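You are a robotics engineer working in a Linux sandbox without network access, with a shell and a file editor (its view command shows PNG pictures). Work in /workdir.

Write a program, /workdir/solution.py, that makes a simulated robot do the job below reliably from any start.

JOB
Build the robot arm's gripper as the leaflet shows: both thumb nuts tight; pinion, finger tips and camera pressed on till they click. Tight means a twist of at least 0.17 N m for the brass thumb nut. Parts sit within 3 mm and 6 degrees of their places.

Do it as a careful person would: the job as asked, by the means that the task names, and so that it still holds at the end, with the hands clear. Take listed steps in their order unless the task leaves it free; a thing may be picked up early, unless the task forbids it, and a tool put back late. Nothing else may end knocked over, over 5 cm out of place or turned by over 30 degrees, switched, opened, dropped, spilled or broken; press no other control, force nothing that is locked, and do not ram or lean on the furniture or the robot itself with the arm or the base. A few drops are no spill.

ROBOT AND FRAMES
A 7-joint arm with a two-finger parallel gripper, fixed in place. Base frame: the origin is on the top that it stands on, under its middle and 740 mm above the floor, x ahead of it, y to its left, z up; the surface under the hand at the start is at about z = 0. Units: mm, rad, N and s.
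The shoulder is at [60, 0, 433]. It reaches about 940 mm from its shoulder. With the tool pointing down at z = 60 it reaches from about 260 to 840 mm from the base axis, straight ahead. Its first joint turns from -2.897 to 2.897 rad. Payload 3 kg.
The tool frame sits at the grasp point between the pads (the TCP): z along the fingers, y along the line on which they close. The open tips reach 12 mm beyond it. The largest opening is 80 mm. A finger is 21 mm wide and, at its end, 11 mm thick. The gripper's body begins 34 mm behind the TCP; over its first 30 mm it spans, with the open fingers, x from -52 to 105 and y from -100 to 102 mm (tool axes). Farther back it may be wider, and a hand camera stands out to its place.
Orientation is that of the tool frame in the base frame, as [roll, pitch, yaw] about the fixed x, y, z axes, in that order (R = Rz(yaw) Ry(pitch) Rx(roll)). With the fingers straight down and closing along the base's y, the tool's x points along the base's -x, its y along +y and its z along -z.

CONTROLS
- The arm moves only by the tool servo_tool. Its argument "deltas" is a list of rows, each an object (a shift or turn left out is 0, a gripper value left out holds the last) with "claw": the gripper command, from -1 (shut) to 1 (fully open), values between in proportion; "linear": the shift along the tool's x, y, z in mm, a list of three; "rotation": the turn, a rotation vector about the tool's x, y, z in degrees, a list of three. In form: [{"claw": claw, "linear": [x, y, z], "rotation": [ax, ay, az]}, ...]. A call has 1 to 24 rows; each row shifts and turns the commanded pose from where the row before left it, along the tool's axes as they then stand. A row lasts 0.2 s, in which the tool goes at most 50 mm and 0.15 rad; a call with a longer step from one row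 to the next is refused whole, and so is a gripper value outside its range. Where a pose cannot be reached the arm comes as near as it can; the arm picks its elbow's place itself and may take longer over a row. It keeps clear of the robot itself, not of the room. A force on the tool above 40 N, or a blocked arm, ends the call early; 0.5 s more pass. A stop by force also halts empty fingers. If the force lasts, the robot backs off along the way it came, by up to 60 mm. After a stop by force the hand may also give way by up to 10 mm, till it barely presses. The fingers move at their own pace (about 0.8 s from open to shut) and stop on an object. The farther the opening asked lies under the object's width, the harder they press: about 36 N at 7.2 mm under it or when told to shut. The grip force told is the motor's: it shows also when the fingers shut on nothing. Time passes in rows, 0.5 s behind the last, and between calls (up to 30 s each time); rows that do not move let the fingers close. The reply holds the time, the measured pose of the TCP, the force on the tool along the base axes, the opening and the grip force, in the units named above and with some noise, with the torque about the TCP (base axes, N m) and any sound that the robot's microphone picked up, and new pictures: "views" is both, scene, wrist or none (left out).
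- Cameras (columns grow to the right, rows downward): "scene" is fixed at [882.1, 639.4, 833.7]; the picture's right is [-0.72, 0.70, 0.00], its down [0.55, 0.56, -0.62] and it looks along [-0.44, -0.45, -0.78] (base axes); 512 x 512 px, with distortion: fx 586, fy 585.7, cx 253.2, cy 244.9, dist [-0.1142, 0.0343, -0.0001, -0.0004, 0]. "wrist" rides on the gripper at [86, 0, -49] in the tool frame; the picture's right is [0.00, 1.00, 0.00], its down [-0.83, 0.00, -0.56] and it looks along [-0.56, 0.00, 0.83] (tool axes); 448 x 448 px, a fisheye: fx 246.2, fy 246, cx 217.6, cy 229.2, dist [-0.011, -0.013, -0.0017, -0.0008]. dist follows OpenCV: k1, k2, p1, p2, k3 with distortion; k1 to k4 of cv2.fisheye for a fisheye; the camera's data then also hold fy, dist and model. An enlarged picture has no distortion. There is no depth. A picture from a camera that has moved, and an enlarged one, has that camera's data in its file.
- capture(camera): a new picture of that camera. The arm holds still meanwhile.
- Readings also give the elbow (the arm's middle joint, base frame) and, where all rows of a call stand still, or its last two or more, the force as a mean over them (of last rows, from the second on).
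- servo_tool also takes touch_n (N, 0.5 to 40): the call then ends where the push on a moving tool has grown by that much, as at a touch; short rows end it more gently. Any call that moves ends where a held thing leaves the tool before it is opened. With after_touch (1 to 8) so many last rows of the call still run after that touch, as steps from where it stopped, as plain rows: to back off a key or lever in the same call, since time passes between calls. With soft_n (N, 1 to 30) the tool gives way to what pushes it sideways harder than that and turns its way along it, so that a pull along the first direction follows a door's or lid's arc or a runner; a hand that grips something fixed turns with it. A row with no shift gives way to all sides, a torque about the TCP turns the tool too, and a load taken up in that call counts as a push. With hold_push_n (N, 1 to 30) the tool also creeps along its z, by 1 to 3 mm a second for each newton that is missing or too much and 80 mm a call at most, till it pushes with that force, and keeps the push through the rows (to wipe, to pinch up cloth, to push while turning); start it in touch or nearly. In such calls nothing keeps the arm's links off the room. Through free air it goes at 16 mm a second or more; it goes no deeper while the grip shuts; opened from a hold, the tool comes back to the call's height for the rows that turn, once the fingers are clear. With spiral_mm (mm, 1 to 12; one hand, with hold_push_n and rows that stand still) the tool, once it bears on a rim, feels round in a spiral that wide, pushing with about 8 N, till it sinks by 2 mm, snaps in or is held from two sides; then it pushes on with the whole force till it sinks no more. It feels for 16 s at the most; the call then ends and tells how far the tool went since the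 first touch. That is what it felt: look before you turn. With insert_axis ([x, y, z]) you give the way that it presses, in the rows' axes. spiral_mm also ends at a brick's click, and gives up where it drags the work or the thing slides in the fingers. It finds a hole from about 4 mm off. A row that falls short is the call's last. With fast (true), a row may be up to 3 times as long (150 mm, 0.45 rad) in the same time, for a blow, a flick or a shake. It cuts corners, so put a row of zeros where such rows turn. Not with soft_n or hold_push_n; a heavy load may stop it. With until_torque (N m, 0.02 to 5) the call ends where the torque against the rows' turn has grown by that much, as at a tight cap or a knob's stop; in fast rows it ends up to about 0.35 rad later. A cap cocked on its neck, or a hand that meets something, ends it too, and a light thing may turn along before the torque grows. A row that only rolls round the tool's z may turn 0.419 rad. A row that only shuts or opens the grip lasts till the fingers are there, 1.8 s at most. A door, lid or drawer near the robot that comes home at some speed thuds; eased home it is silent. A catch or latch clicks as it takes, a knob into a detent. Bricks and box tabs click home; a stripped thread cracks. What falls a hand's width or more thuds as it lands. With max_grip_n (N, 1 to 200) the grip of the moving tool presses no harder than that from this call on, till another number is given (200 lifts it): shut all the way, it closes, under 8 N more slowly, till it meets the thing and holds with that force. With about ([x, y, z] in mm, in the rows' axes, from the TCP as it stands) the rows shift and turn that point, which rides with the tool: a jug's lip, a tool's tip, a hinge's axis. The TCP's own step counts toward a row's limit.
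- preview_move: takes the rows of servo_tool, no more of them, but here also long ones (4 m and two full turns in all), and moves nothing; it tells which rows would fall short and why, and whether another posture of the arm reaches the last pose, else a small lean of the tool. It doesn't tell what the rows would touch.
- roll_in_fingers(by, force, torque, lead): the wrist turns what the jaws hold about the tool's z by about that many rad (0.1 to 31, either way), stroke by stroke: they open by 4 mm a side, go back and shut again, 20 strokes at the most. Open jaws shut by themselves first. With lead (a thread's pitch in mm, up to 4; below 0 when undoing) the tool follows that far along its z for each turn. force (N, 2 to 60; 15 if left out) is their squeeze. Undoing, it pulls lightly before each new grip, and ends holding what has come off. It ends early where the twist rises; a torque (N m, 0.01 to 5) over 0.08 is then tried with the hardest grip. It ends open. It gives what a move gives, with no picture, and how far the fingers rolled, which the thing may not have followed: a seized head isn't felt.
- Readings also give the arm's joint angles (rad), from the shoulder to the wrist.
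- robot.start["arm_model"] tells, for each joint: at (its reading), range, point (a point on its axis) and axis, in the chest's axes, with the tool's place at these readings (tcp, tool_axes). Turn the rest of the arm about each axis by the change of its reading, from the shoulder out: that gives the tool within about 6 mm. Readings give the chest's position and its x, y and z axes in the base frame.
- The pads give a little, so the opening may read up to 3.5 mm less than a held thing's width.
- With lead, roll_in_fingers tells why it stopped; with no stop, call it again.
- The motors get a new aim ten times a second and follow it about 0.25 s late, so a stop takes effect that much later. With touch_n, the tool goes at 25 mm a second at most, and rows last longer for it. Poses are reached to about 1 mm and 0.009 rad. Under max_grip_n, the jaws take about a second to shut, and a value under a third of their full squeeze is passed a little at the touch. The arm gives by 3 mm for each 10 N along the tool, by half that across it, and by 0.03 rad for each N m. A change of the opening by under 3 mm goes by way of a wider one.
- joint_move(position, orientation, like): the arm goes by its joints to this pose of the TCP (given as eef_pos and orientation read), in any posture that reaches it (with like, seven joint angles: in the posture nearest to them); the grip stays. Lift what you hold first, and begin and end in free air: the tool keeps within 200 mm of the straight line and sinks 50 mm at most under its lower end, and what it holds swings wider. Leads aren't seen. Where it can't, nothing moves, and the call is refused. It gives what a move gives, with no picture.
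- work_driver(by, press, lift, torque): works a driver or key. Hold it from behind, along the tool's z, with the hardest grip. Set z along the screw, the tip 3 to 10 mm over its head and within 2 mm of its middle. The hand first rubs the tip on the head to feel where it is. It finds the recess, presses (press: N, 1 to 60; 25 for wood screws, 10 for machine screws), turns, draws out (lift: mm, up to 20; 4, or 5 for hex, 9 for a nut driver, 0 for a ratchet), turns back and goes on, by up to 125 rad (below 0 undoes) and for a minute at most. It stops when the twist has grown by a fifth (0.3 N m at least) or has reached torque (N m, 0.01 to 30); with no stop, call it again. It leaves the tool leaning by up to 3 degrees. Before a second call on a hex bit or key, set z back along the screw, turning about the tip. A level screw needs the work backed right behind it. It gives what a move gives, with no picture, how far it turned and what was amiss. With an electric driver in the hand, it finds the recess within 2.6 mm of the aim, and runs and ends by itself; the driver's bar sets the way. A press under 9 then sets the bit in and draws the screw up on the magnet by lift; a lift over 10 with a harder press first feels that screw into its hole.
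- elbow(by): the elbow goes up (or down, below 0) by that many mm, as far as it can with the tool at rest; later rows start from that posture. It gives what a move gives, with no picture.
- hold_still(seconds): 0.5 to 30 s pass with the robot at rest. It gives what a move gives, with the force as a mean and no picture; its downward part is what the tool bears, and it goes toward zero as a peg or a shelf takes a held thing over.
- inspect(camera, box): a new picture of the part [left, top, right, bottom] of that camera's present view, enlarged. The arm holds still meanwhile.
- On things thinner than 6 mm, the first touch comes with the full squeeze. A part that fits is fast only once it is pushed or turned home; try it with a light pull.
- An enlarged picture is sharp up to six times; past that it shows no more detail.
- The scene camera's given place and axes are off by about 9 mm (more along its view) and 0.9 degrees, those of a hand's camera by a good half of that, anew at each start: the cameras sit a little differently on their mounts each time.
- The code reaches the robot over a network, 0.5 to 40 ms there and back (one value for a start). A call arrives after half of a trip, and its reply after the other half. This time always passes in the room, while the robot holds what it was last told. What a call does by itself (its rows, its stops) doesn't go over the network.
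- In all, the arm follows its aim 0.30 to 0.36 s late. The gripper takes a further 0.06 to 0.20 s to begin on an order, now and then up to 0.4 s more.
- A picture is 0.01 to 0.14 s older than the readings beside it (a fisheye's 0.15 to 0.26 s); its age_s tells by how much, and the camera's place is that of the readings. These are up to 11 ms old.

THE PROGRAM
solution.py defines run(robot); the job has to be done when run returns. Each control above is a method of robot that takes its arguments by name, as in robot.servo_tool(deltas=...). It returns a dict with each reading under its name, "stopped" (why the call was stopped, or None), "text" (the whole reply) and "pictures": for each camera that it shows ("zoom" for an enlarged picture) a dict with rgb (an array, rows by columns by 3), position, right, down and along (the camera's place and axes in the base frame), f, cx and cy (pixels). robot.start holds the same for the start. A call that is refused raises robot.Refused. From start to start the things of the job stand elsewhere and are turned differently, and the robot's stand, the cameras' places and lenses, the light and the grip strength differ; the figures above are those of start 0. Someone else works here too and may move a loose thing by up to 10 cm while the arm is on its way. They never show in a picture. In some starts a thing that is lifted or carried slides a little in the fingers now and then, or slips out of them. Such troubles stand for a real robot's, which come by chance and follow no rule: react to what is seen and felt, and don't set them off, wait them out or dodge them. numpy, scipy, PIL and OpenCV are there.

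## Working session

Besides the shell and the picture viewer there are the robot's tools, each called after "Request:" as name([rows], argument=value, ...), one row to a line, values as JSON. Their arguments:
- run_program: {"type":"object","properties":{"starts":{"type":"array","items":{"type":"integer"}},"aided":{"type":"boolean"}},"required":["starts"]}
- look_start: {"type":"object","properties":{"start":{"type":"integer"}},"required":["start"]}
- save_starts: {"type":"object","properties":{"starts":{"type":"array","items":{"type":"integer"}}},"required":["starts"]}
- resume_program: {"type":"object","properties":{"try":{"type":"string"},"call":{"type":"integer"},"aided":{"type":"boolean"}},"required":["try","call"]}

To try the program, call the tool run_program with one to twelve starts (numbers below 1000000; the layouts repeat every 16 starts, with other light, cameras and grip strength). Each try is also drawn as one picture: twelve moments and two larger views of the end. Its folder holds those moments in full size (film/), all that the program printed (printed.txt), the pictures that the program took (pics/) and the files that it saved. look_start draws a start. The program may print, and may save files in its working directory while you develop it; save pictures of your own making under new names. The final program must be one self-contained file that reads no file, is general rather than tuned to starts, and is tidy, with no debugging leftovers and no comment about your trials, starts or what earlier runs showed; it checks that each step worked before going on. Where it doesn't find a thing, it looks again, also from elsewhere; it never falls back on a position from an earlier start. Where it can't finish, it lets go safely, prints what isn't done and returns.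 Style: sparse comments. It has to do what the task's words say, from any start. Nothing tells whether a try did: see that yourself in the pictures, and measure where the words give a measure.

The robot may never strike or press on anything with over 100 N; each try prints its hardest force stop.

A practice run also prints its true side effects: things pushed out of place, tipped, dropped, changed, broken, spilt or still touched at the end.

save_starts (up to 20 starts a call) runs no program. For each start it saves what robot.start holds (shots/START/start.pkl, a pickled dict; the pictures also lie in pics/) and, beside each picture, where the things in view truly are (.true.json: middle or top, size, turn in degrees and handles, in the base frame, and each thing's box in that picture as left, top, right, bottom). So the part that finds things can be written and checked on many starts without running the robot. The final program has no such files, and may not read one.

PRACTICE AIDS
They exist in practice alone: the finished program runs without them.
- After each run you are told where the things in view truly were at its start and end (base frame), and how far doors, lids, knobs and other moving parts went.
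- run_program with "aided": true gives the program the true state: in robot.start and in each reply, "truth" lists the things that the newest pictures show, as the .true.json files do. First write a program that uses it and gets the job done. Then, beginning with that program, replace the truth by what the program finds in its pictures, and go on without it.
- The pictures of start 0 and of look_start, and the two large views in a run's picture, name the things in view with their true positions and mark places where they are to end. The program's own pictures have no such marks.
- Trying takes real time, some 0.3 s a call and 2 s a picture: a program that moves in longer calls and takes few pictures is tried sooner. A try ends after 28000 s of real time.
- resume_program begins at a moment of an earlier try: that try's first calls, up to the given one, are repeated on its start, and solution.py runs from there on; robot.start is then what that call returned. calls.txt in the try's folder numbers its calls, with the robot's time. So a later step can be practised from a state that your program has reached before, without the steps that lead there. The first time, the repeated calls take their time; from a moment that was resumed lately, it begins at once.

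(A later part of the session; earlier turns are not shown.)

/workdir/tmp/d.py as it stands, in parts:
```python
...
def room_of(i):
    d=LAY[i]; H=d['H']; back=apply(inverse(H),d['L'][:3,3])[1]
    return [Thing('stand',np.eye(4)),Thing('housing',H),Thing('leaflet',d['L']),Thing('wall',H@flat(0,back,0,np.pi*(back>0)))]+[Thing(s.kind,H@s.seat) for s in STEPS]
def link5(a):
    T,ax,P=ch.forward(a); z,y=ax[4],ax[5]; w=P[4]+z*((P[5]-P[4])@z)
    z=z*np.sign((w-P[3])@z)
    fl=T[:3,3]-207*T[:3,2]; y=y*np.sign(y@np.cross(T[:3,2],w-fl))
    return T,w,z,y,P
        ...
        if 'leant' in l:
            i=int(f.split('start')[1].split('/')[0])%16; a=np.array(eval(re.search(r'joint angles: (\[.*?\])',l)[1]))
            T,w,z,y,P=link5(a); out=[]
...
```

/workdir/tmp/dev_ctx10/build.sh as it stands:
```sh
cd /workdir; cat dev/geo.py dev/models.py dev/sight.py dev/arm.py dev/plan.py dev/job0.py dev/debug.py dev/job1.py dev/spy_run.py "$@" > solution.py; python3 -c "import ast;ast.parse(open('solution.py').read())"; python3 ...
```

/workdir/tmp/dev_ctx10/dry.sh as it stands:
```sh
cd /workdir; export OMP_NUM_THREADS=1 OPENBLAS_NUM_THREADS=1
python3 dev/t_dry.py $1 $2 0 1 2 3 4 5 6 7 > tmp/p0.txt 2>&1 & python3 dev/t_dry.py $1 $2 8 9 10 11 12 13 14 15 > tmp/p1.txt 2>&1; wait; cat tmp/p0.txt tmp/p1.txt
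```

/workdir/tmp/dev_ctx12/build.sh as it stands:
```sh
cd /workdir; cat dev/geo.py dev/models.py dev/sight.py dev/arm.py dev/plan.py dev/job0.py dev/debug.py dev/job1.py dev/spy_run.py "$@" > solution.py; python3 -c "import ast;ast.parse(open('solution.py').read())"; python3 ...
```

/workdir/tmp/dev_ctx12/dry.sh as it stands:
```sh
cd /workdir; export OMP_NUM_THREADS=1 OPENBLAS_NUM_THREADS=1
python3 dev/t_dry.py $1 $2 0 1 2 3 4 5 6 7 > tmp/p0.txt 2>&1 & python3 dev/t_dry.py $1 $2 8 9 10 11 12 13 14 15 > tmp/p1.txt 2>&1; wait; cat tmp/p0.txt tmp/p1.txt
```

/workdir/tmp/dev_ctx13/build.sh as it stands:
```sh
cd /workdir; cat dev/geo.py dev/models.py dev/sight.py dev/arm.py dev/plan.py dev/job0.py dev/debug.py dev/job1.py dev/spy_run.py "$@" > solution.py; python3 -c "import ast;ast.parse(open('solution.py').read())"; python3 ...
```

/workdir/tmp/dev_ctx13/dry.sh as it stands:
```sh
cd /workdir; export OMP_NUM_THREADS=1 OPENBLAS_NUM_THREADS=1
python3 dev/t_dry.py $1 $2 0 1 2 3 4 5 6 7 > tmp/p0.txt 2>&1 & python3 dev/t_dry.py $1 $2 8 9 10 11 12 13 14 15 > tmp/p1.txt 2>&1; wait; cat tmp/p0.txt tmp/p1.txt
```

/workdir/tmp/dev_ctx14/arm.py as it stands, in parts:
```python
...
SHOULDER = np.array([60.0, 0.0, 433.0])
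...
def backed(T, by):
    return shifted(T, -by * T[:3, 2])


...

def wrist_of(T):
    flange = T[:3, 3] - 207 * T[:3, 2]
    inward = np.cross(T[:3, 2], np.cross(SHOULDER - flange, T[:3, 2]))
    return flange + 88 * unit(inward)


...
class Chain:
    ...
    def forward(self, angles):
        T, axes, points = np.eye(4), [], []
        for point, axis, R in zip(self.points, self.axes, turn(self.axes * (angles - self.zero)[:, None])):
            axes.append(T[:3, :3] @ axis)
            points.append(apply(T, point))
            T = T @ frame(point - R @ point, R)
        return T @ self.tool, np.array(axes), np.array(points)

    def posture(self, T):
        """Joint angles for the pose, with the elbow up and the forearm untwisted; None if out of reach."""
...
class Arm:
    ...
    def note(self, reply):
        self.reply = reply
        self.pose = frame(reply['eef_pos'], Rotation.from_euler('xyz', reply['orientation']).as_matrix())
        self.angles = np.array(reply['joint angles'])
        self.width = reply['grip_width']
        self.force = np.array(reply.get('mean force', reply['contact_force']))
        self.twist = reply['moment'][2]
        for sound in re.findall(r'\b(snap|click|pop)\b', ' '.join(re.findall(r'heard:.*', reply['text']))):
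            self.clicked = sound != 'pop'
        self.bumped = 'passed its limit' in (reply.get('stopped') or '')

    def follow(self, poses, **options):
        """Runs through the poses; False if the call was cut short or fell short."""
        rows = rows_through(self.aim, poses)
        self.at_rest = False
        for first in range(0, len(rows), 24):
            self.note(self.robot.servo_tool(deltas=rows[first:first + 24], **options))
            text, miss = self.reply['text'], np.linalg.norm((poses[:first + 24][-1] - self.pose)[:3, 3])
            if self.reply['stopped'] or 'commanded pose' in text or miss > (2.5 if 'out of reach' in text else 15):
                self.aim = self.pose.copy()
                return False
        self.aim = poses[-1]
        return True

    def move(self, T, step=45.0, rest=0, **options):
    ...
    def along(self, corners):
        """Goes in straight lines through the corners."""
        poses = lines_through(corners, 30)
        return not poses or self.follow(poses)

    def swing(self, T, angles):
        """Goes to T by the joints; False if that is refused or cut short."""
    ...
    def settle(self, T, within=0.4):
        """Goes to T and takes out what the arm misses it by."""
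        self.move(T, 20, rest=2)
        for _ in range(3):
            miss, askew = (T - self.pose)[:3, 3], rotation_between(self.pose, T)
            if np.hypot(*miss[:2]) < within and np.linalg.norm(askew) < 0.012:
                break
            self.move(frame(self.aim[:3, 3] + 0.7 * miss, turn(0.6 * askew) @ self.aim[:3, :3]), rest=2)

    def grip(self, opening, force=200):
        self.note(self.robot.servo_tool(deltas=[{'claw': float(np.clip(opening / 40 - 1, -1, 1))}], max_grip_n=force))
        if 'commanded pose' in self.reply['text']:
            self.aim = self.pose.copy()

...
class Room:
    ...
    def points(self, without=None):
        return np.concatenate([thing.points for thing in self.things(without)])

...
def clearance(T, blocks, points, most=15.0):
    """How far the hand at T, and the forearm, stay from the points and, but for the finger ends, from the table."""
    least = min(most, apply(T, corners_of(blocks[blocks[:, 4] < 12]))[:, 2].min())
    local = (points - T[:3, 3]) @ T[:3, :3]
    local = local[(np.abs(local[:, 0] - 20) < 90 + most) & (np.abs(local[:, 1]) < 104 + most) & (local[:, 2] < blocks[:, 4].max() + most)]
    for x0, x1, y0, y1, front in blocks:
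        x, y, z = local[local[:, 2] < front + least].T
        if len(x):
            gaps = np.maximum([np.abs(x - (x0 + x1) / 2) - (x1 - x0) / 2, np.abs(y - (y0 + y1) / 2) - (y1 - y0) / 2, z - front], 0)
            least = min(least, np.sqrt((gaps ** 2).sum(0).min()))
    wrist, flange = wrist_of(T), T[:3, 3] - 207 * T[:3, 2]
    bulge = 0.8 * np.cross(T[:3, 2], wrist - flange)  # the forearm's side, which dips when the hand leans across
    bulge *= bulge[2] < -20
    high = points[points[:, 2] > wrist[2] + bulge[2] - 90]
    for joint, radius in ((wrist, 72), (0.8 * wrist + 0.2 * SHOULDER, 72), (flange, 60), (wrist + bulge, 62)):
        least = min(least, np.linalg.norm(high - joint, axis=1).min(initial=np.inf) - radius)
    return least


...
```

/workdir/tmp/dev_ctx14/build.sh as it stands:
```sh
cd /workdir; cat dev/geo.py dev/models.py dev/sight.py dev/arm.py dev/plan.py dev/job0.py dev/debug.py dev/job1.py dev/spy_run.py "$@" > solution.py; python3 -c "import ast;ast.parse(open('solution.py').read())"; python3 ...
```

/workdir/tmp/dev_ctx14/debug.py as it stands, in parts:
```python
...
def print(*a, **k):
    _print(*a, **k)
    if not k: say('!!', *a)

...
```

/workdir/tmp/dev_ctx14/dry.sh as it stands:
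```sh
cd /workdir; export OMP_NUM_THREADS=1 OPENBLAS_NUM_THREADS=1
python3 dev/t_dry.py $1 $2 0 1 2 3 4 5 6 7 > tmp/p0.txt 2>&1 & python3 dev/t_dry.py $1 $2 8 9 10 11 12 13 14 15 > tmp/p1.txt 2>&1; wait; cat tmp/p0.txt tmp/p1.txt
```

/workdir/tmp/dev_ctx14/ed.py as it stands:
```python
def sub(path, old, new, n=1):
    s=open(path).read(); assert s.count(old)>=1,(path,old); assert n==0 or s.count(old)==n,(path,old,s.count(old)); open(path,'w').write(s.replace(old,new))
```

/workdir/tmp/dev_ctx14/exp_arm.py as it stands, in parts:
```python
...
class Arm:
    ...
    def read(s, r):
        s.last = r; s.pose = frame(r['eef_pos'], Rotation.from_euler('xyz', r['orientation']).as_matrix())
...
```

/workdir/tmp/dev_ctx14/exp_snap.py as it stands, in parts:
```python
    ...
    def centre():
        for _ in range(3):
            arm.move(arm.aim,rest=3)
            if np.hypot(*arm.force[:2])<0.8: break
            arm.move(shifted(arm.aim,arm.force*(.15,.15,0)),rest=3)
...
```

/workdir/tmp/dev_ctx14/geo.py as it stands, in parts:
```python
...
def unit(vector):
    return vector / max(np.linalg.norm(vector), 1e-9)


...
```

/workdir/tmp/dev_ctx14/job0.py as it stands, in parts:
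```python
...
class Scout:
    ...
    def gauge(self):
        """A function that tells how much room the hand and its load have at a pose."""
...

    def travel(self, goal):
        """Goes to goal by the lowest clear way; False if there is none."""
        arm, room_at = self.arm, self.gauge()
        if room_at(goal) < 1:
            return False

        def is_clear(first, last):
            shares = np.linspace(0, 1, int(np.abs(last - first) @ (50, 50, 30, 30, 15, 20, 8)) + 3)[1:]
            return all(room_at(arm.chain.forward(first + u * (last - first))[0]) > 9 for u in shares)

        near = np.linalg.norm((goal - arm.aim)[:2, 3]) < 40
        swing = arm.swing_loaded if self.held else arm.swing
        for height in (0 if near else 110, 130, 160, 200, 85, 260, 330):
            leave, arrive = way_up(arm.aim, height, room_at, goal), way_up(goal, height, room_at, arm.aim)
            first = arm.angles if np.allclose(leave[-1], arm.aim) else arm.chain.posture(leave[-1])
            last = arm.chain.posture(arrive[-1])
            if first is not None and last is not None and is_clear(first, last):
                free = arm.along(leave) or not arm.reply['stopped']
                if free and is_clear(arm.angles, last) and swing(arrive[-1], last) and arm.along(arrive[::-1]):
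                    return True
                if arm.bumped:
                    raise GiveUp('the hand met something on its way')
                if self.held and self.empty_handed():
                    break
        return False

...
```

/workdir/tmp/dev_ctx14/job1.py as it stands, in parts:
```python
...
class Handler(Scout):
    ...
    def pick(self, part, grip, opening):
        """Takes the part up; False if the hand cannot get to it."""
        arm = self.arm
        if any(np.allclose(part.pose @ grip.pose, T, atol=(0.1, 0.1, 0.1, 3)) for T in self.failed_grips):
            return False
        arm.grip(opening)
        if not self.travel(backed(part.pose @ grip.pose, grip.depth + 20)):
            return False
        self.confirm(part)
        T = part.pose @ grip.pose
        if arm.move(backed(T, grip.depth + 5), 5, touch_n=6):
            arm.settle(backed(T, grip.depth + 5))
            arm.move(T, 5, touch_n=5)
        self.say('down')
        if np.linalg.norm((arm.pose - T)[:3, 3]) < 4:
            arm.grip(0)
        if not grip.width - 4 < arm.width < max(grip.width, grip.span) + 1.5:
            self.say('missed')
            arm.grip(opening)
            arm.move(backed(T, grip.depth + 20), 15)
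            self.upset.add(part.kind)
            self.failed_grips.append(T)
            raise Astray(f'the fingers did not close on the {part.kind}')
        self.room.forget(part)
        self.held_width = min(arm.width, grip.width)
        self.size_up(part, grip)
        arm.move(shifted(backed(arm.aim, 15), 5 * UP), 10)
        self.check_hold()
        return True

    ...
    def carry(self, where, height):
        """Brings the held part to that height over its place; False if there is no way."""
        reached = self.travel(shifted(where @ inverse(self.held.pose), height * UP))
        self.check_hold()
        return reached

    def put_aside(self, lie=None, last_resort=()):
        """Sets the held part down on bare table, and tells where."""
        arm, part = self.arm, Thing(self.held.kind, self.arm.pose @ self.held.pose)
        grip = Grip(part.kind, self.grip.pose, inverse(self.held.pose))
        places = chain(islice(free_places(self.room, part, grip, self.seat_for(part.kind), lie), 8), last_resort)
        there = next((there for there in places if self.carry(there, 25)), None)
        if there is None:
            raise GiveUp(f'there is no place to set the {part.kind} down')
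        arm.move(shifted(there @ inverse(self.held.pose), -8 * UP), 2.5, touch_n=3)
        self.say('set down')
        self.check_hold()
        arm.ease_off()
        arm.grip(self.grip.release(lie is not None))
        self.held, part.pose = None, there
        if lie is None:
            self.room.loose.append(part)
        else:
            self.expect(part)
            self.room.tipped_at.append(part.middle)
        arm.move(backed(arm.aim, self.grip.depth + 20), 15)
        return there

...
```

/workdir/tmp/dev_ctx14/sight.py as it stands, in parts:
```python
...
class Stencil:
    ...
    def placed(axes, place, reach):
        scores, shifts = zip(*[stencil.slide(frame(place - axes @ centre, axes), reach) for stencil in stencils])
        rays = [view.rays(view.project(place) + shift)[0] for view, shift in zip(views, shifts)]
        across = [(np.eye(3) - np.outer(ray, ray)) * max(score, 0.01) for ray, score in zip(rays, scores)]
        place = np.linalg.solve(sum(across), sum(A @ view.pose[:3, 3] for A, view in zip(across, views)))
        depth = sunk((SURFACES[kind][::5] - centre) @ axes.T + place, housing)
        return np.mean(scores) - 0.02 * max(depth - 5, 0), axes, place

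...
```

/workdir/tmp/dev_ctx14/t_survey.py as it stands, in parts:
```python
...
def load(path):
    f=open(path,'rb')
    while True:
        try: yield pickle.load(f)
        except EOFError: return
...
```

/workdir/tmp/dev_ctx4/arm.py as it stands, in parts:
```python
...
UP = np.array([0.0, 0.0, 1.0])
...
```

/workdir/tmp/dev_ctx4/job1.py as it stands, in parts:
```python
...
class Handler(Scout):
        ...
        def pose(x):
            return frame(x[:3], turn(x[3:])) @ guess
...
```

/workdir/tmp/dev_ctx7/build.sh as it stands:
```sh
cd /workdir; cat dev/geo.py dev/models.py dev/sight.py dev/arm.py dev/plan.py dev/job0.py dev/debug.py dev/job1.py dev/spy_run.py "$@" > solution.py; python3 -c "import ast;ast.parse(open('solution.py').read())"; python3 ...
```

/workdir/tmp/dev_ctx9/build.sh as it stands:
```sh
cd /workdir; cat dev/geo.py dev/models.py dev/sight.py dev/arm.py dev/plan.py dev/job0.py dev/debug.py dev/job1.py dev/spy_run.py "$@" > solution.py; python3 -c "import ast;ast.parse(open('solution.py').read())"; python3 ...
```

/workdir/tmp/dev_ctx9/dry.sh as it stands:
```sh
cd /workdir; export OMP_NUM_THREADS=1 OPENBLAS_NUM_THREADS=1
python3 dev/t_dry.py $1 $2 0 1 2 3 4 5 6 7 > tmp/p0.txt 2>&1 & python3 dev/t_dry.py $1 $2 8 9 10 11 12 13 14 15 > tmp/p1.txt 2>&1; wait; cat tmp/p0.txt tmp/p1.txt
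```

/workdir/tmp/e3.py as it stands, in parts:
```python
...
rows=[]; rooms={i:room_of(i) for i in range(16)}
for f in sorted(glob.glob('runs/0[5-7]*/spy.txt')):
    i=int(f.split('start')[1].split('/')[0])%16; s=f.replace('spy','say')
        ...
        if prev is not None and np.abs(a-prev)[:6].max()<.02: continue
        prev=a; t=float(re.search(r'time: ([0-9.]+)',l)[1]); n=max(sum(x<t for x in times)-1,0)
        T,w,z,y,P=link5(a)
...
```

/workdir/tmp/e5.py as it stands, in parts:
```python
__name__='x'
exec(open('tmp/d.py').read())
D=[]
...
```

```bash
cd /workdir; sh dev/dry.sh 0 0 | cut -c1-150 > tmp/dry_before.txt; cat > tmp/e.py <<'E'
exec(open('dev/ed.py').read())
sub('dev/arm.py','''    wrist, flange = wrist_of(T), T[:3, 3] - 207 * T[:3, 2]
    bulge = 0.8 * np.cross(T[:3, 2], wrist - flange)  # the forearm's side, which dips when the hand leans across
    bulge *= bulge[2] < -20
    high = points[points[:, 2] > wrist[2] + bulge[2] - 90]
    for joint, radius in ((wrist, 72), (0.8 * wrist + 0.2 * SHOULDER, 72), (flange, 60), (wrist + bulge, 62)):
        least = min(least, np.linalg.norm(high - joint, axis=1).min(initial=np.inf) - radius)
    return least
''','''    return min(least, forearm_clearance(T, likely_wrist_axis(T), points))


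def likely_wrist_axis(T):
    """The axis about which the wrist bends, pointing left, as the elbow is mostly placed."""
    flange = flange_of(T)
    axis = unit(np.cross(T[:3, 2], SHOULDER + 350 * UP - flange))
    return axis if np.cross(flange - SHOULDER, axis)[2] > 0 else -axis


def forearm_clearance(T, axis, points):
    """How far the wrist, whose casing stands out far to the left, stays from the points."""
    flange = flange_of(T)
    wrist = flange + 88 * np.cross(axis, T[:3, 2])
    balls = (flange, 60), (wrist, 72), (0.8 * wrist + 0.2 * SHOULDER, 72), (wrist + 55 * axis, 62), (wrist + 95 * axis, 64)
    high = points[points[:, 2] > min(centre[2] for centre, _ in balls) - 90]
    return min(np.linalg.norm(high - centre, axis=1).min(initial=np.inf) - radius for centre, radius in balls)
''')
sub('dev/arm.py','''def wrist_of(T):
    flange = T[:3, 3] - 207 * T[:3, 2]
''','''def flange_of(T):
    return T[:3, 3] - 207 * T[:3, 2]


def wrist_of(T):
    flange = flange_of(T)
''')
sub('dev/arm.py','''        self.bumped = 'passed its limit' in (reply.get('stopped') or '')
''','''        self.bumped = 'passed its limit' in (reply.get('stopped') or '')
        self.leant = 'leant on' in reply['text']
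''')
sub('dev/arm.py','''        """Runs through the poses; False if the call was cut short or fell short."""''','''        """Runs through the poses; False if the call was cut short or fell short, or the forearm touched something."""''')
sub('dev/arm.py','''            text, miss = self.reply['text'], np.linalg.norm((poses[:first + 24][-1] - self.pose)[:3, 3])
            if self.reply['stopped'] or 'commanded pose' in text or miss > (2.5 if 'out of reach' in text else 15):
                self.aim = self.pose.copy()
                return False
        self.aim = poses[-1]
        return True
''','''            self.aim, text = poses[:first + 24][-1], self.reply['text']
            miss = np.linalg.norm((self.aim - self.pose)[:3, 3])
            if self.reply['stopped'] or 'commanded pose' in text or miss > (2.5 if 'out of reach' in text else 15):
                self.aim = self.pose.copy()
                return False
            if self.leant:
                return False
        return True
''')
sub('dev/arm.py','''            if np.hypot(*miss[:2]) < within and np.linalg.norm(askew) < 0.012:''','''            if self.leant or np.hypot(*miss[:2]) < within and np.linalg.norm(askew) < 0.012:''')
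sub('dev/job0.py','''    def travel(self, goal):
        """Goes to goal by the lowest clear way; False if there is none."""
        arm, room_at = self.arm, self.gauge()
        if room_at(goal) < 1:
            return False
''','''    def forearm_fits(self, T):
        """Whether the forearm has room in the very posture that the arm takes at that pose."""
        angles = self.arm.chain.posture(T)
        if angles is None:
            return False
        wrist = self.arm.chain.forward(angles)[2][5]
        return forearm_clearance(T, unit(np.cross(T[:3, 2], wrist - flange_of(T))), self.room.points()) > 2

    def travel(self, goal):
        """Goes to goal by the lowest clear way; False if there is none."""
        arm, room_at = self.arm, self.gauge()
        if room_at(goal) < 1 or not self.forearm_fits(goal):
            return False
''')
sub('dev/job0.py','''                if free and is_clear(arm.angles, last) and swing(arrive[-1], last) and arm.along(arrive[::-1]):
                    return True
''','''                if free and is_clear(arm.angles, last) and swing(arrive[-1], last):
                    if arm.along(arrive[::-1]):
                        return True
                    if arm.leant:
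                        arm.along([arm.aim, *arrive[1:]])
                        break
''')
sub('dev/job1.py','''        if any(np.allclose(part.pose @ grip.pose, T, atol=(0.1, 0.1, 0.1, 3)) for T in self.failed_grips):
            return False
        arm.grip(opening)
        if not self.travel(backed(part.pose @ grip.pose, grip.depth + 20)):
''','''        if any(np.allclose(T, failed, atol=(0.1, 0.1, 0.1, 3)) for failed in self.failed_grips) or not self.forearm_fits(T):
            return False
        arm.grip(opening)
        if not self.travel(backed(T, grip.depth + 20)):
''')
sub('dev/job1.py','''        """Takes the part up; False if the hand cannot get to it."""
        arm = self.arm
''','''        """Takes the part up; False if the hand cannot get to it."""
        arm, T = self.arm, part.pose @ grip.pose
''')
sub('dev/job1.py','''        there = next((there for there in places if self.carry(there, 25)), None)
''','''        there = next((there for there in places if self.forearm_fits(there @ grip.square) and self.carry(there, 25)), None)
''')
E
python3 tmp/e.py; python3 - <<'E'
import pickle,glob,numpy as np
for f in glob.glob('/workdir/shots/*/start.pkl')[:60:6]:
    s=pickle.load(open(f,'rb')); print(f[15:20],np.round(s['arm_model']['point'][5]),np.round(s['arm_model']['point'][4]),s['chest position'],'text' in s)
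E
sh dev/dry.sh 0 0 | cut -c1-150 > tmp/dry_after.txt; diff tmp/dry_before.txt tmp/dry_after.txt | grep '^>' | cut -c1-130; echo; cut -c1-100 tmp/dry_before.txt
```

```text
3/sta [468.  32.  55.] [468.  32.  55.] [-0.0, -0.1, 432.9] True
358/s [ 258. -305.   97.] [ 258. -305.   97.] [-0.1, -0.1, 433.2] True
131/s [381.  94. 105.] [381.  94. 105.] [0.1, 0.2, 433.1] True
357/s [236. 358.  59.] [236. 358.  59.] [0.3, -0.2, 433.1] True
321/s [404.  50.  69.] [404.  50.  69.] [-0.1, -0.2, 432.9] True
330/s [221. 331. 127.] [221. 331. 127.] [-0.0, -0.1, 432.9] True
2/sta [387. -91. 118.] [387. -91. 118.] [-0.1, -0.1, 433.1] True
11/st [385.  96.  91.] [385.  96.  91.] [-0.1, -0.1, 432.9] True
144/s [372. 139.  77.] [372. 139.  77.] [0.0, -0.1, 433.2] True
351/s [272. 271. 134.] [272. 271. 134.] [0.2, -0.1, 433.0] True
> 0 0 ok 10 g15 ser pin jaw jaw* jaw bri* bri nut* nut nut tip* tip tip cam
> 2 0 ok 6 g15 ser* ser pin jaw jaw bri nut nut tip tip cam
> 4 0 ok 11 g15 tip* ser pin jaw jaw* jaw bri nut nut tip tip cam
> 5 0 ok 12 g15 tip* ser pin jaw jaw bri* bri nut nut tip tip cam* cam
> 6 0 ok 9 g15 ser* ser pin jaw jaw* jaw bri* bri nut nut tip* tip tip cam
> 7 0 ok 9 g15 ser pin jaw jaw* jaw bri* bri nut nut tip* tip tip cam
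> 8 0 ok 9 g15 ser* ser pin jaw jaw* jaw bri* bri nut* nut nut tip tip cam
> 9 0 ok 5 g15 ser pin jaw jaw* jaw bri nut nut tip tip cam
> 13 0 ok 10 g15 ser pin* pin jaw* jaw jaw* jaw bri nut nut* nut tip* tip tip cam
> 15 0 ok 9 g15 ser pin jaw* jaw jaw* jaw bri nut nut* nut tip* tip tip* tip cam* cam

0 0 ok 11 g15 ser pin jaw jaw* jaw bri* bri nut* nut nut tip* tip tip cam
1 0 ok 9 g15 ser pin jaw jaw bri nut* nut* nut nut tip tip* tip cam
2 0 ok 5 g15 ser* ser pin jaw jaw bri nut nut tip tip cam
3 0 ok 7 g15 ser* ser pin jaw jaw* jaw bri* bri nut nut tip tip* tip cam
4 0 ok 10 g15 tip* ser pin jaw jaw* jaw bri nut nut tip tip cam
5 0 ok 11 g15 tip* ser pin jaw jaw bri* bri nut nut tip tip cam* cam
6 0 ok 8 g15 ser* ser pin jaw jaw* jaw bri* bri nut nut tip* tip tip cam
7 0 ok 8 g15 ser pin jaw jaw* jaw bri* bri nut nut tip* tip tip cam
8 0 ok 8 g15 ser* ser pin jaw jaw* jaw bri* bri nut* nut nut tip tip cam
9 0 ok 6 g15 ser pin jaw jaw* jaw bri nut nut tip tip cam
10 0 ok 9 g15 ser pin jaw jaw bri* bri nut nut tip* tip tip* tip cam* cam
11 0 ok 7 g15 ser pin jaw jaw* jaw bri* bri nut nut tip tip cam
12 0 ok 7 g15 ser pin jaw jaw bri* bri nut nut tip* tip tip cam
13 0 ok 9 g15 ser pin* pin jaw* jaw jaw* jaw bri nut nut* nut tip* tip tip cam
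14 0 ok 7 g15 ser pin jaw* jaw jaw bri* bri nut nut tip tip cam
15 0 ok 8 g15 ser pin jaw* jaw jaw* jaw bri nut nut* nut tip* tip tip* tip cam* cam
```

```bash
cd /workdir; for s in 1 2 3; do sh dev/dry.sh 0.4 $s | grep -v " ok " | cut -c1-260; done; cat > tmp/e7.py <<'E'
__name__='x'
exec(open('tmp/d.py').read())
import os
rooms={i:room_of(i) for i in range(16)}; out=[]
for f in sorted(glob.glob('runs/0[5-7]*/spy.txt')):
    i=int(f.split('start')[1].split('/')[0])%16; s=f.replace('spy','say')
    if not os.path.exists(s): continue
    times=[float(l.split()[-1]) for l in open(s) if l.startswith('== ')]
    prev=None
    for l in open(f):
        j=re.search(r'joint angles: (\[.*?\])',l)
        if not j: continue
        a=np.array(eval(j[1]))
        if 'leant' not in l and (prev is not None and np.abs(a-prev)[:6].max()<.03 or 'max_grip' not in l): continue
        prev=a; t=float(re.search(r'time: ([0-9.]+)',l)[1]); n=max(sum(x<t for x in times)-1,0)
        T,w,z,y,P=link5(a)
        if T[2,3]>110: continue
        pts=np.concatenate([th.points for th in rooms[i][:4+n]]); b=ch.posture(T)
        if b is None: continue
        ex=forearm_clearance(T,unit(np.cross(T[:3,2],ch.forward(b)[2][5]-flange_of(T))),pts)
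        out.append((forearm_clearance(T,y,pts),ex,forearm_clearance(T,likely_wrist_axis(T),pts),'leant' in l,np.arccos(min(-T[2,2],1)),f[5:17],t))
o=np.array([r[:5] for r in out],float)
print('contacts (true, posture, closed):',o[o[:,3]>0][:,:3].round().astype(int).tolist())
for lo,hi in ((0,.15),(.15,.55),(.55,2)):
    s=o[(o[:,3]==0)&(o[:,4]>=lo)&(o[:,4]<hi)]; ok=(s[:,1]>2)&(s[:,2]>1.2)
    print(lo,len(s),'true<0',(s[:,0]<0).sum(),'rejected',(~ok).sum(),'accepted with true<0',(ok&(s[:,0]<0)).sum(),s[ok,0].min().round())
E
python3 tmp/e7.py
```

```text
contacts (true, posture, closed): [[-11, -2, 30], [-4, -6, -6], [-12, 28, 48], [0, -4, -2], [-1, -4, -2], [0, -3, -1], [1, -3, -1], [0, -4, -2], [2, -2, 1], [1, -3, 0], [2, -1, 0], [-4, -6, -4], [-3, -6, -3], [5, 2, 5], [-24, -25, -17]]
0 5551 true<0 1 rejected 1 accepted with true<0 0 12.0
0.15 719 true<0 2 rejected 5 accepted with true<0 0 1.0
0.55 490 true<0 3 rejected 5 accepted with true<0 0 6.0
```

```bash
cd /workdir; sh dev/build.sh
```

```text
(no output)
```

Request:
run_program(starts=[621,502,624,625,626,627,630,631,637,638,639,643], aided=true)

```text
start 621: the program ran to its end; ended at 924 s after 538 calls; force stops 0; side effects: none; picture: runs/078_start621/film.png
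truly, at the start (base frame, mm): black gripper servo middle [477.0, -414.0, 23.0], turned 38.0 degrees; blue toothed jaw middle [220.0, -247.0, 29.0], turned -174.0 degrees; blue toothed jaw middle [252.0, -40.0, 29.0], turned 70.0 degrees; grey bridge plate middle [668.0, -409.0, 8.0], turned 19.0 degrees; orange pinion middle [286.0, -112.0, 6.0], turned -63.0 degrees; red finger tip middle [352.0, -377.0, 12.0], turned -16.0 degrees; red finger tip middle [477.0, -485.0, 12.0], turned -82.0 degrees; brass thumb nut middle [416.0, -161.0, 7.0], turned 143.0 degrees; brass thumb nut middle [666.0, -516.0, 7.0], turned 144.0 degrees; green camera middle [530.0, -281.0, 14.0], turned -156.0 degrees; leaflet middle [557.0, -65.0, 133.0], turned -50.0 degrees
truly, at the end (base frame, mm): black gripper servo middle [403.0, -319.0, 30.0], turned -45.0 degrees; blue toothed jaw middle [386.0, -318.0, 63.0], turned 135.0 degrees; blue toothed jaw middle [406.0, -305.0, 63.0], turned -44.0 degrees; grey bridge plate middle [396.0, -311.0, 67.0], turned -45.0 degrees; orange pinion middle [396.0, -312.0, 52.0], turned -45.0 degrees; red finger tip middle [369.0, -285.0, 90.0], turned -45.0 degrees; red finger tip middle [424.0, -338.0, 90.0], turned -45.0 degrees; brass thumb nut middle [363.0, -344.0, 71.0], turned -163.0 degrees; brass thumb nut middle [428.0, -279.0, 71.0], turned -57.0 degrees; green camera middle [327.0, -310.0, 48.0], turned 45.0 degrees; leaflet middle [557.0, -65.0, 133.0], turned -50.0 degrees
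The gripper is built.

start 502: the program ran to its end; ended at 910 s after 547 calls; force stops 0; side effects: none; picture: runs/078_start502/film.png
truly, at the start (base frame, mm): black gripper servo middle [253.0, -130.0, 23.0], turned -5.0 degrees; blue toothed jaw middle [442.0, -215.0, 29.0], turned 173.0 degrees; blue toothed jaw middle [548.0, -218.0, 29.0], turned 0.0 degrees; grey bridge plate middle [618.0, -75.0, 8.0], turned 34.0 degrees; orange pinion middle [312.0, -194.0, 6.0], turned -170.0 degrees; red finger tip middle [599.0, -165.0, 12.0], turned 135.0 degrees; red finger tip middle [811.0, -153.0, 12.0], turned -56.0 degrees; brass thumb nut middle [682.0, -185.0, 7.0], turned -40.0 degrees; brass thumb nut middle [494.0, -271.0, 7.0], turned -92.0 degrees; green camera middle [648.0, -277.0, 14.0], turned -105.0 degrees; leaflet middle [476.0, 128.0, 133.0], turned -1.0 degrees
truly, at the end (base frame, mm): black gripper servo middle [510.0, -140.0, 30.0], turned 0.0 degrees; blue toothed jaw middle [497.0, -152.0, 63.0], turned -180.0 degrees; blue toothed jaw middle [503.0, -128.0, 63.0], turned 0.0 degrees; grey bridge plate middle [500.0, -140.0, 67.0], turned 0.0 degrees; red finger tip middle [462.0, -140.0, 90.0], turned 180.0 degrees; red finger tip middle [539.0, -140.0, 90.0], turned 0.0 degrees; brass thumb nut middle [500.0, -94.0, 71.0], turned -170.0 degrees; brass thumb nut middle [500.0, -186.0, 71.0], turned -59.0 degrees; green camera middle [450.0, -188.0, 48.0], turned -180.0 degrees; leaflet middle [476.0, 128.0, 133.0], turned -1.0 degrees
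Thumb nut 1: the nut slipped out of the fingers.
The gripper is built.

start 624: the program ran to its end; ended at 941 s after 585 calls; force stops 0; side effects: none; picture: runs/078_start624/film.png
truly, at the start (base frame, mm): black gripper servo middle [559.0, 328.0, 23.0], turned 78.0 degrees; blue toothed jaw middle [782.0, 256.0, 29.0], turned 73.0 degrees; blue toothed jaw middle [328.0, 145.0, 29.0], turned 17.0 degrees; grey bridge plate middle [145.0, 198.0, 8.0], turned -3.0 degrees; orange pinion middle [502.0, 74.0, 6.0], turned -92.0 degrees; red finger tip middle [355.0, 291.0, 12.0], turned -165.0 degrees; red finger tip middle [402.0, 183.0, 12.0], turned 26.0 degrees; brass thumb nut middle [579.0, 264.0, 7.0], turned -120.0 degrees; brass thumb nut middle [372.0, 337.0, 7.0], turned 147.0 degrees; green camera middle [438.0, 314.0, 14.0], turned -22.0 degrees; leaflet middle [388.0, -107.0, 133.0], turned 180.0 degrees
truly, at the end (base frame, mm): black gripper servo middle [490.0, 190.0, 30.0], turned -179.0 degrees; blue toothed jaw middle [499.0, 179.0, 63.0], turned 180.0 degrees; blue toothed jaw middle [502.0, 201.0, 63.0], turned 0.0 degrees; grey bridge plate middle [500.0, 190.0, 67.0], turned -180.0 degrees; red finger tip middle [463.0, 191.0, 90.0], turned 180.0 degrees; red finger tip middle [538.0, 190.0, 90.0], turned 0.0 degrees; brass thumb nut middle [500.0, 144.0, 71.0], turned -12.0 degrees; brass thumb nut middle [500.0, 236.0, 71.0], turned 83.0 degrees; green camera middle [550.0, 238.0, 48.0], turned -90.0 degrees; leaflet middle [388.0, -107.0, 133.0], turned 180.0 degrees
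Finger tip 1: the tip is not where it was seen.
The gripper is built.

start 625: the program ran to its end; ended at 1020 s after 607 calls; force stops 0; side effects: none; picture: runs/078_start625/film.png
truly, at the start (base frame, mm): black gripper servo middle [629.0, 198.0, 23.0], turned -66.0 degrees; blue toothed jaw middle [624.0, 276.0, 29.0], turned -165.0 degrees; blue toothed jaw middle [525.0, 61.0, 29.0], turned 50.0 degrees; grey bridge plate middle [372.0, 101.0, 8.0], turned 71.0 degrees; orange pinion middle [322.0, 245.0, 6.0], turned -60.0 degrees; red finger tip middle [235.0, 109.0, 12.0], turned 112.0 degrees; red finger tip middle [340.0, 344.0, 12.0], turned -149.0 degrees; brass thumb nut middle [544.0, 228.0, 8.0], turned 107.0 degrees; brass thumb nut middle [399.0, 275.0, 7.0], turned -107.0 degrees; green camera middle [250.0, 218.0, 14.0], turned 18.0 degrees; leaflet middle [434.0, -116.0, 133.0], turned 177.0 degrees
truly, at the end (base frame, mm): black gripper servo middle [440.0, 190.0, 30.0], turned 180.0 degrees; blue toothed jaw middle [448.0, 179.0, 63.0], turned 180.0 degrees; blue toothed jaw middle [453.0, 201.0, 63.0], turned 0.0 degrees; grey bridge plate middle [451.0, 190.0, 67.0], turned 0.0 degrees; orange pinion middle [450.0, 190.0, 52.0], turned -90.0 degrees; red finger tip middle [413.0, 190.0, 90.0], turned 0.0 degrees; red finger tip middle [489.0, 190.0, 90.0], turned 180.0 degrees; brass thumb nut middle [450.0, 144.0, 71.0], turned 91.0 degrees; brass thumb nut middle [450.0, 236.0, 71.0], turned 117.0 degrees; green camera middle [500.0, 238.0, 48.0], turned -90.0 degrees; leaflet middle [434.0, -116.0, 133.0], turned 177.0 degrees
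Servo: the servo slipped out of the fingers.
The gripper is built.

start 626: the program ran to its end; ended at 970 s after 581 calls; force stops 0; side effects: none; picture: runs/078_start626/film.png
truly, at the start (base frame, mm): black gripper servo middle [275.0, 6.0, 23.0], turned -16.0 degrees; blue toothed jaw middle [424.0, 48.0, 29.0], turned -73.0 degrees; blue toothed jaw middle [501.0, 116.0, 29.0], turned -42.0 degrees; grey bridge plate middle [548.0, 506.0, 8.0], turned 74.0 degrees; orange pinion middle [561.0, 226.0, 6.0], turned 172.0 degrees; red finger tip middle [552.0, 155.0, 12.0], turned 26.0 degrees; red finger tip middle [649.0, 411.0, 12.0], turned 97.0 degrees; brass thumb nut middle [625.0, 272.0, 7.0], turned -178.0 degrees; brass thumb nut middle [310.0, 318.0, 7.0], turned -21.0 degrees; green camera middle [581.0, 291.0, 14.0], turned -131.0 degrees
truly, at the end (base frame, mm): black gripper servo middle [460.0, 262.0, 30.0], turned 45.0 degrees; blue toothed jaw middle [459.0, 245.0, 63.0], turned -135.0 degrees; blue toothed jaw middle [446.0, 265.0, 63.0], turned 45.0 degrees; grey bridge plate middle [452.0, 254.0, 67.0], turned 45.0 degrees; red finger tip middle [426.0, 228.0, 90.0], turned 45.0 degrees; red finger tip middle [479.0, 282.0, 90.0], turned 45.0 degrees; brass thumb nut middle [485.0, 222.0, 71.0], turned -33.0 degrees; brass thumb nut middle [420.0, 287.0, 71.0], turned 19.0 degrees; green camera middle [451.0, 185.0, 48.0], turned 135.0 degrees; leaflet middle [223.0, 470.0, 133.0], turned 41.0 degrees
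Servo: the servo slipped out of the fingers.
Servo: the fingers did not close on the servo.
Bridge plate: the bridge is not where it was seen.
The gripper is built.

start 627: the program ran to its end; ended at 892 s after 534 calls; force stops 0; side effects: none; picture: runs/078_start627/film.png
truly, at the start (base frame, mm): black gripper servo middle [493.0, -200.0, 23.0], turned -26.0 degrees; blue toothed jaw middle [673.0, -553.0, 29.0], turned 127.0 degrees; blue toothed jaw middle [476.0, -452.0, 29.0], turned 86.0 degrees; grey bridge plate middle [237.0, -139.0, 8.0], turned 120.0 degrees; orange pinion middle [645.0, -401.0, 6.0], turned -179.0 degrees; red finger tip middle [497.0, -366.0, 12.0], turned 46.0 degrees; red finger tip middle [255.0, 31.0, 12.0], turned -39.0 degrees; brass thumb nut middle [394.0, -184.0, 8.0], turned 153.0 degrees; brass thumb nut middle [327.0, -143.0, 7.0], turned 84.0 degrees; green camera middle [435.0, -74.0, 14.0], turned -35.0 degrees
truly, at the end (base frame, mm): black gripper servo middle [410.0, -283.0, 30.0], turned 135.0 degrees; blue toothed jaw middle [407.0, -296.0, 63.0], turned 136.0 degrees; blue toothed jaw middle [427.0, -284.0, 63.0], turned -44.0 degrees; grey bridge plate middle [417.0, -290.0, 67.0], turned 135.0 degrees; red finger tip middle [444.0, -317.0, 90.0], turned -45.0 degrees; red finger tip middle [390.0, -263.0, 90.0], turned -45.0 degrees; brass thumb nut middle [385.0, -322.0, 71.0], turned -76.0 degrees; brass thumb nut middle [450.0, -257.0, 71.0], turned -138.0 degrees; green camera middle [486.0, -291.0, 48.0], turned -45.0 degrees; leaflet middle [213.0, -469.0, 133.0], turned 132.0 degrees
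The gripper is built.

start 630: the program ran to its end; ended at 910 s after 537 calls; force stops 0; side effects: none; picture: runs/078_start630/film.png
truly, at the start (base frame, mm): black gripper servo middle [253.0, -130.0, 23.0], turned -5.0 degrees; blue toothed jaw middle [442.0, -215.0, 29.0], turned 173.0 degrees; blue toothed jaw middle [548.0, -218.0, 29.0], turned 0.0 degrees; grey bridge plate middle [618.0, -75.0, 8.0], turned 34.0 degrees; orange pinion middle [312.0, -194.0, 6.0], turned -170.0 degrees; red finger tip middle [599.0, -165.0, 12.0], turned 135.0 degrees; red finger tip middle [811.0, -153.0, 12.0], turned -56.0 degrees; brass thumb nut middle [682.0, -185.0, 7.0], turned -40.0 degrees; brass thumb nut middle [494.0, -271.0, 7.0], turned -92.0 degrees; green camera middle [648.0, -277.0, 14.0], turned -105.0 degrees; leaflet middle [476.0, 128.0, 133.0], turned -1.0 degrees
truly, at the end (base frame, mm): black gripper servo middle [510.0, -140.0, 30.0], turned 0.0 degrees; blue toothed jaw middle [498.0, -152.0, 63.0], turned 180.0 degrees; blue toothed jaw middle [503.0, -129.0, 63.0], turned 0.0 degrees; grey bridge plate middle [501.0, -141.0, 67.0], turned 0.0 degrees; red finger tip middle [538.0, -140.0, 90.0], turned -180.0 degrees; red finger tip middle [463.0, -140.0, 90.0], turned 180.0 degrees; brass thumb nut middle [500.0, -94.0, 71.0], turned -56.0 degrees; brass thumb nut middle [500.0, -186.0, 71.0], turned -48.0 degrees; green camera middle [450.0, -188.0, 48.0], turned 180.0 degrees; leaflet middle [476.0, 128.0, 133.0], turned -1.0 degrees
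The gripper is built.

start 631: the program ran to its end; ended at 920 s after 536 calls; force stops 0; side effects: none; picture: runs/078_start631/film.png
truly, at the start (base frame, mm): black gripper servo middle [422.0, 164.0, 23.0], turned 65.0 degrees; blue toothed jaw middle [470.0, 246.0, 29.0], turned -49.0 degrees; blue toothed jaw middle [658.0, 449.0, 29.0], turned 25.0 degrees; grey bridge plate middle [108.0, 169.0, 8.0], turned -6.0 degrees; orange pinion middle [505.0, 504.0, 6.0], turned 14.0 degrees; red finger tip middle [225.0, 111.0, 12.0], turned -78.0 degrees; red finger tip middle [343.0, 32.0, 12.0], turned -142.0 degrees; brass thumb nut middle [227.0, 270.0, 7.0], turned -46.0 degrees; brass thumb nut middle [310.0, 397.0, 7.0], turned -27.0 degrees; green camera middle [240.0, 223.0, 14.0], turned 87.0 degrees; leaflet middle [594.0, 69.0, 133.0], turned -135.0 degrees
truly, at the end (base frame, mm): black gripper servo middle [389.0, 305.0, 30.0], turned -135.0 degrees; blue toothed jaw middle [390.0, 321.0, 63.0], turned 45.0 degrees; blue toothed jaw middle [402.0, 303.0, 63.0], turned -136.0 degrees; grey bridge plate middle [397.0, 312.0, 67.0], turned 45.0 degrees; red finger tip middle [369.0, 286.0, 90.0], turned -135.0 degrees; red finger tip middle [423.0, 338.0, 90.0], turned -135.0 degrees; brass thumb nut middle [363.0, 344.0, 71.0], turned 84.0 degrees; brass thumb nut middle [428.0, 279.0, 71.0], turned -175.0 degrees; green camera middle [397.0, 381.0, 48.0], turned 45.0 degrees; leaflet middle [594.0, 69.0, 133.0], turned -135.0 degrees
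Pinion: the pinion is not where it was seen.
The gripper is built.

start 637: the program ran to its end; ended at 953 s after 567 calls; force stops 0; side effects: none; picture: runs/078_start637/film.png
truly, at the start (base frame, mm): black gripper servo middle [477.0, -414.0, 23.0], turned 38.0 degrees; blue toothed jaw middle [220.0, -247.0, 29.0], turned -174.0 degrees; blue toothed jaw middle [252.0, -40.0, 29.0], turned 70.0 degrees; grey bridge plate middle [668.0, -409.0, 8.0], turned 19.0 degrees; orange pinion middle [286.0, -112.0, 6.0], turned -63.0 degrees; red finger tip middle [352.0, -377.0, 12.0], turned -16.0 degrees; red finger tip middle [477.0, -485.0, 12.0], turned -82.0 degrees; brass thumb nut middle [416.0, -161.0, 7.0], turned 143.0 degrees; brass thumb nut middle [666.0, -516.0, 7.0], turned 144.0 degrees; green camera middle [530.0, -281.0, 14.0], turned -156.0 degrees; leaflet middle [557.0, -65.0, 133.0], turned -50.0 degrees
truly, at the end (base frame, mm): black gripper servo middle [403.0, -319.0, 30.0], turned -45.0 degrees; blue toothed jaw middle [386.0, -318.0, 63.0], turned 135.0 degrees; blue toothed jaw middle [406.0, -306.0, 63.0], turned -45.0 degrees; grey bridge plate middle [396.0, -311.0, 67.0], turned -45.0 degrees; red finger tip middle [369.0, -285.0, 90.0], turned -45.0 degrees; red finger tip middle [423.0, -339.0, 90.0], turned -45.0 degrees; brass thumb nut middle [363.0, -344.0, 71.0], turned -15.0 degrees; brass thumb nut middle [428.0, -279.0, 71.0], turned -70.0 degrees; green camera middle [327.0, -310.0, 48.0], turned 45.0 degrees; leaflet middle [557.0, -65.0, 133.0], turned -50.0 degrees
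The gripper is built.

start 638: the program ran to its end; ended at 822 s after 473 calls; force stops 0; side effects: none; picture: runs/078_start638/film.png
truly, at the start (base frame, mm): black gripper servo middle [636.0, 317.0, 23.0], turned -13.0 degrees; blue toothed jaw middle [735.0, 84.0, 29.0], turned -24.0 degrees; blue toothed jaw middle [467.0, 290.0, 29.0], turned -26.0 degrees; grey bridge plate middle [158.0, 179.0, 8.0], turned -145.0 degrees; orange pinion middle [753.0, 214.0, 6.0], turned 113.0 degrees; red finger tip middle [251.0, 347.0, 12.0], turned 43.0 degrees; red finger tip middle [228.0, 270.0, 12.0], turned 170.0 degrees; brass thumb nut middle [379.0, 90.0, 7.0], turned 125.0 degrees; brass thumb nut middle [316.0, 280.0, 7.0], turned 146.0 degrees; green camera middle [313.0, 164.0, 14.0], turned 159.0 degrees; leaflet middle [563.0, -111.0, 133.0], turned 174.0 degrees
truly, at the end (base frame, mm): black gripper servo middle [490.0, 190.0, 30.0], turned -180.0 degrees; blue toothed jaw middle [497.0, 179.0, 63.0], turned -180.0 degrees; blue toothed jaw middle [502.0, 201.0, 63.0], turned 1.0 degrees; grey bridge plate middle [499.0, 190.0, 67.0], turned 180.0 degrees; red finger tip middle [462.0, 190.0, 90.0], turned 0.0 degrees; red finger tip middle [538.0, 190.0, 90.0], turned 180.0 degrees; brass thumb nut middle [500.0, 236.0, 71.0], turned -117.0 degrees; brass thumb nut middle [500.0, 144.0, 71.0], turned 122.0 degrees; green camera middle [550.0, 238.0, 48.0], turned -179.0 degrees; leaflet middle [563.0, -111.0, 133.0], turned 174.0 degrees
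Jaw 1: the jaw is not where it was seen.
The gripper is built.

start 639: the program ran to its end; ended at 1012 s after 617 calls; force stops 0; side effects: none; picture: runs/078_start639/film.png
truly, at the start (base frame, mm): black gripper servo middle [100.0, 371.0, 23.0], turned 63.0 degrees; blue toothed jaw middle [402.0, 749.0, 29.0], turned 179.0 degrees; blue toothed jaw middle [536.0, 661.0, 29.0], turned -165.0 degrees; grey bridge plate middle [221.0, 303.0, 8.0], turned -83.0 degrees; orange pinion middle [307.0, 581.0, 6.0], turned 71.0 degrees; red finger tip middle [337.0, 399.0, 12.0], turned 131.0 degrees; red finger tip middle [261.0, 131.0, 12.0], turned -31.0 degrees; brass thumb nut middle [-48.0, 295.0, 7.0], turned 63.0 degrees; brass thumb nut middle [29.0, 337.0, 7.0], turned -124.0 degrees; green camera middle [123.0, 267.0, 14.0], turned -8.0 degrees; leaflet middle [529.0, 298.0, 133.0], turned -144.0 degrees
truly, at the end (base frame, mm): black gripper servo middle [247.0, 446.0, 30.0], turned -135.0 degrees; blue toothed jaw middle [248.0, 463.0, 63.0], turned 46.0 degrees; blue toothed jaw middle [261.0, 443.0, 63.0], turned -134.0 degrees; grey bridge plate middle [254.0, 452.0, 67.0], turned -135.0 degrees; red finger tip middle [281.0, 480.0, 90.0], turned -135.0 degrees; red finger tip middle [228.0, 425.0, 90.0], turned 45.0 degrees; brass thumb nut middle [287.0, 420.0, 71.0], turned 4.0 degrees; brass thumb nut middle [222.0, 485.0, 71.0], turned 30.0 degrees; green camera middle [256.0, 522.0, 48.0], turned -45.0 degrees; leaflet middle [529.0, 298.0, 133.0], turned -144.0 degrees
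The gripper is built.

start 643: the program ran to its end; ended at 916 s after 545 calls; force stops 0; side effects: none; picture: runs/078_start643/film.png
truly, at the start (base frame, mm): black gripper servo middle [493.0, -200.0, 23.0], turned -26.0 degrees; blue toothed jaw middle [673.0, -553.0, 29.0], turned 127.0 degrees; blue toothed jaw middle [476.0, -452.0, 29.0], turned 86.0 degrees; grey bridge plate middle [237.0, -139.0, 8.0], turned 120.0 degrees; orange pinion middle [645.0, -401.0, 6.0], turned -179.0 degrees; red finger tip middle [497.0, -366.0, 12.0], turned 46.0 degrees; red finger tip middle [255.0, 31.0, 12.0], turned -39.0 degrees; brass thumb nut middle [395.0, -184.0, 8.0], turned 153.0 degrees; brass thumb nut middle [327.0, -143.0, 7.0], turned 84.0 degrees; green camera middle [435.0, -74.0, 14.0], turned -35.0 degrees
truly, at the end (base frame, mm): black gripper servo middle [411.0, -283.0, 30.0], turned 136.0 degrees; blue toothed jaw middle [408.0, -296.0, 63.0], turned 135.0 degrees; blue toothed jaw middle [427.0, -284.0, 63.0], turned -45.0 degrees; grey bridge plate middle [418.0, -290.0, 67.0], turned 135.0 degrees; orange pinion middle [418.0, -290.0, 52.0], turned 158.0 degrees; red finger tip middle [445.0, -317.0, 90.0], turned -45.0 degrees; red finger tip middle [391.0, -263.0, 90.0], turned -45.0 degrees; brass thumb nut middle [385.0, -322.0, 71.0], turned -73.0 degrees; brass thumb nut middle [450.0, -257.0, 71.0], turned -131.0 degrees; green camera middle [487.0, -291.0, 48.0], turned -45.0 degrees; leaflet middle [214.0, -469.0, 133.0], turned 132.0 degrees
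The gripper is built.
```

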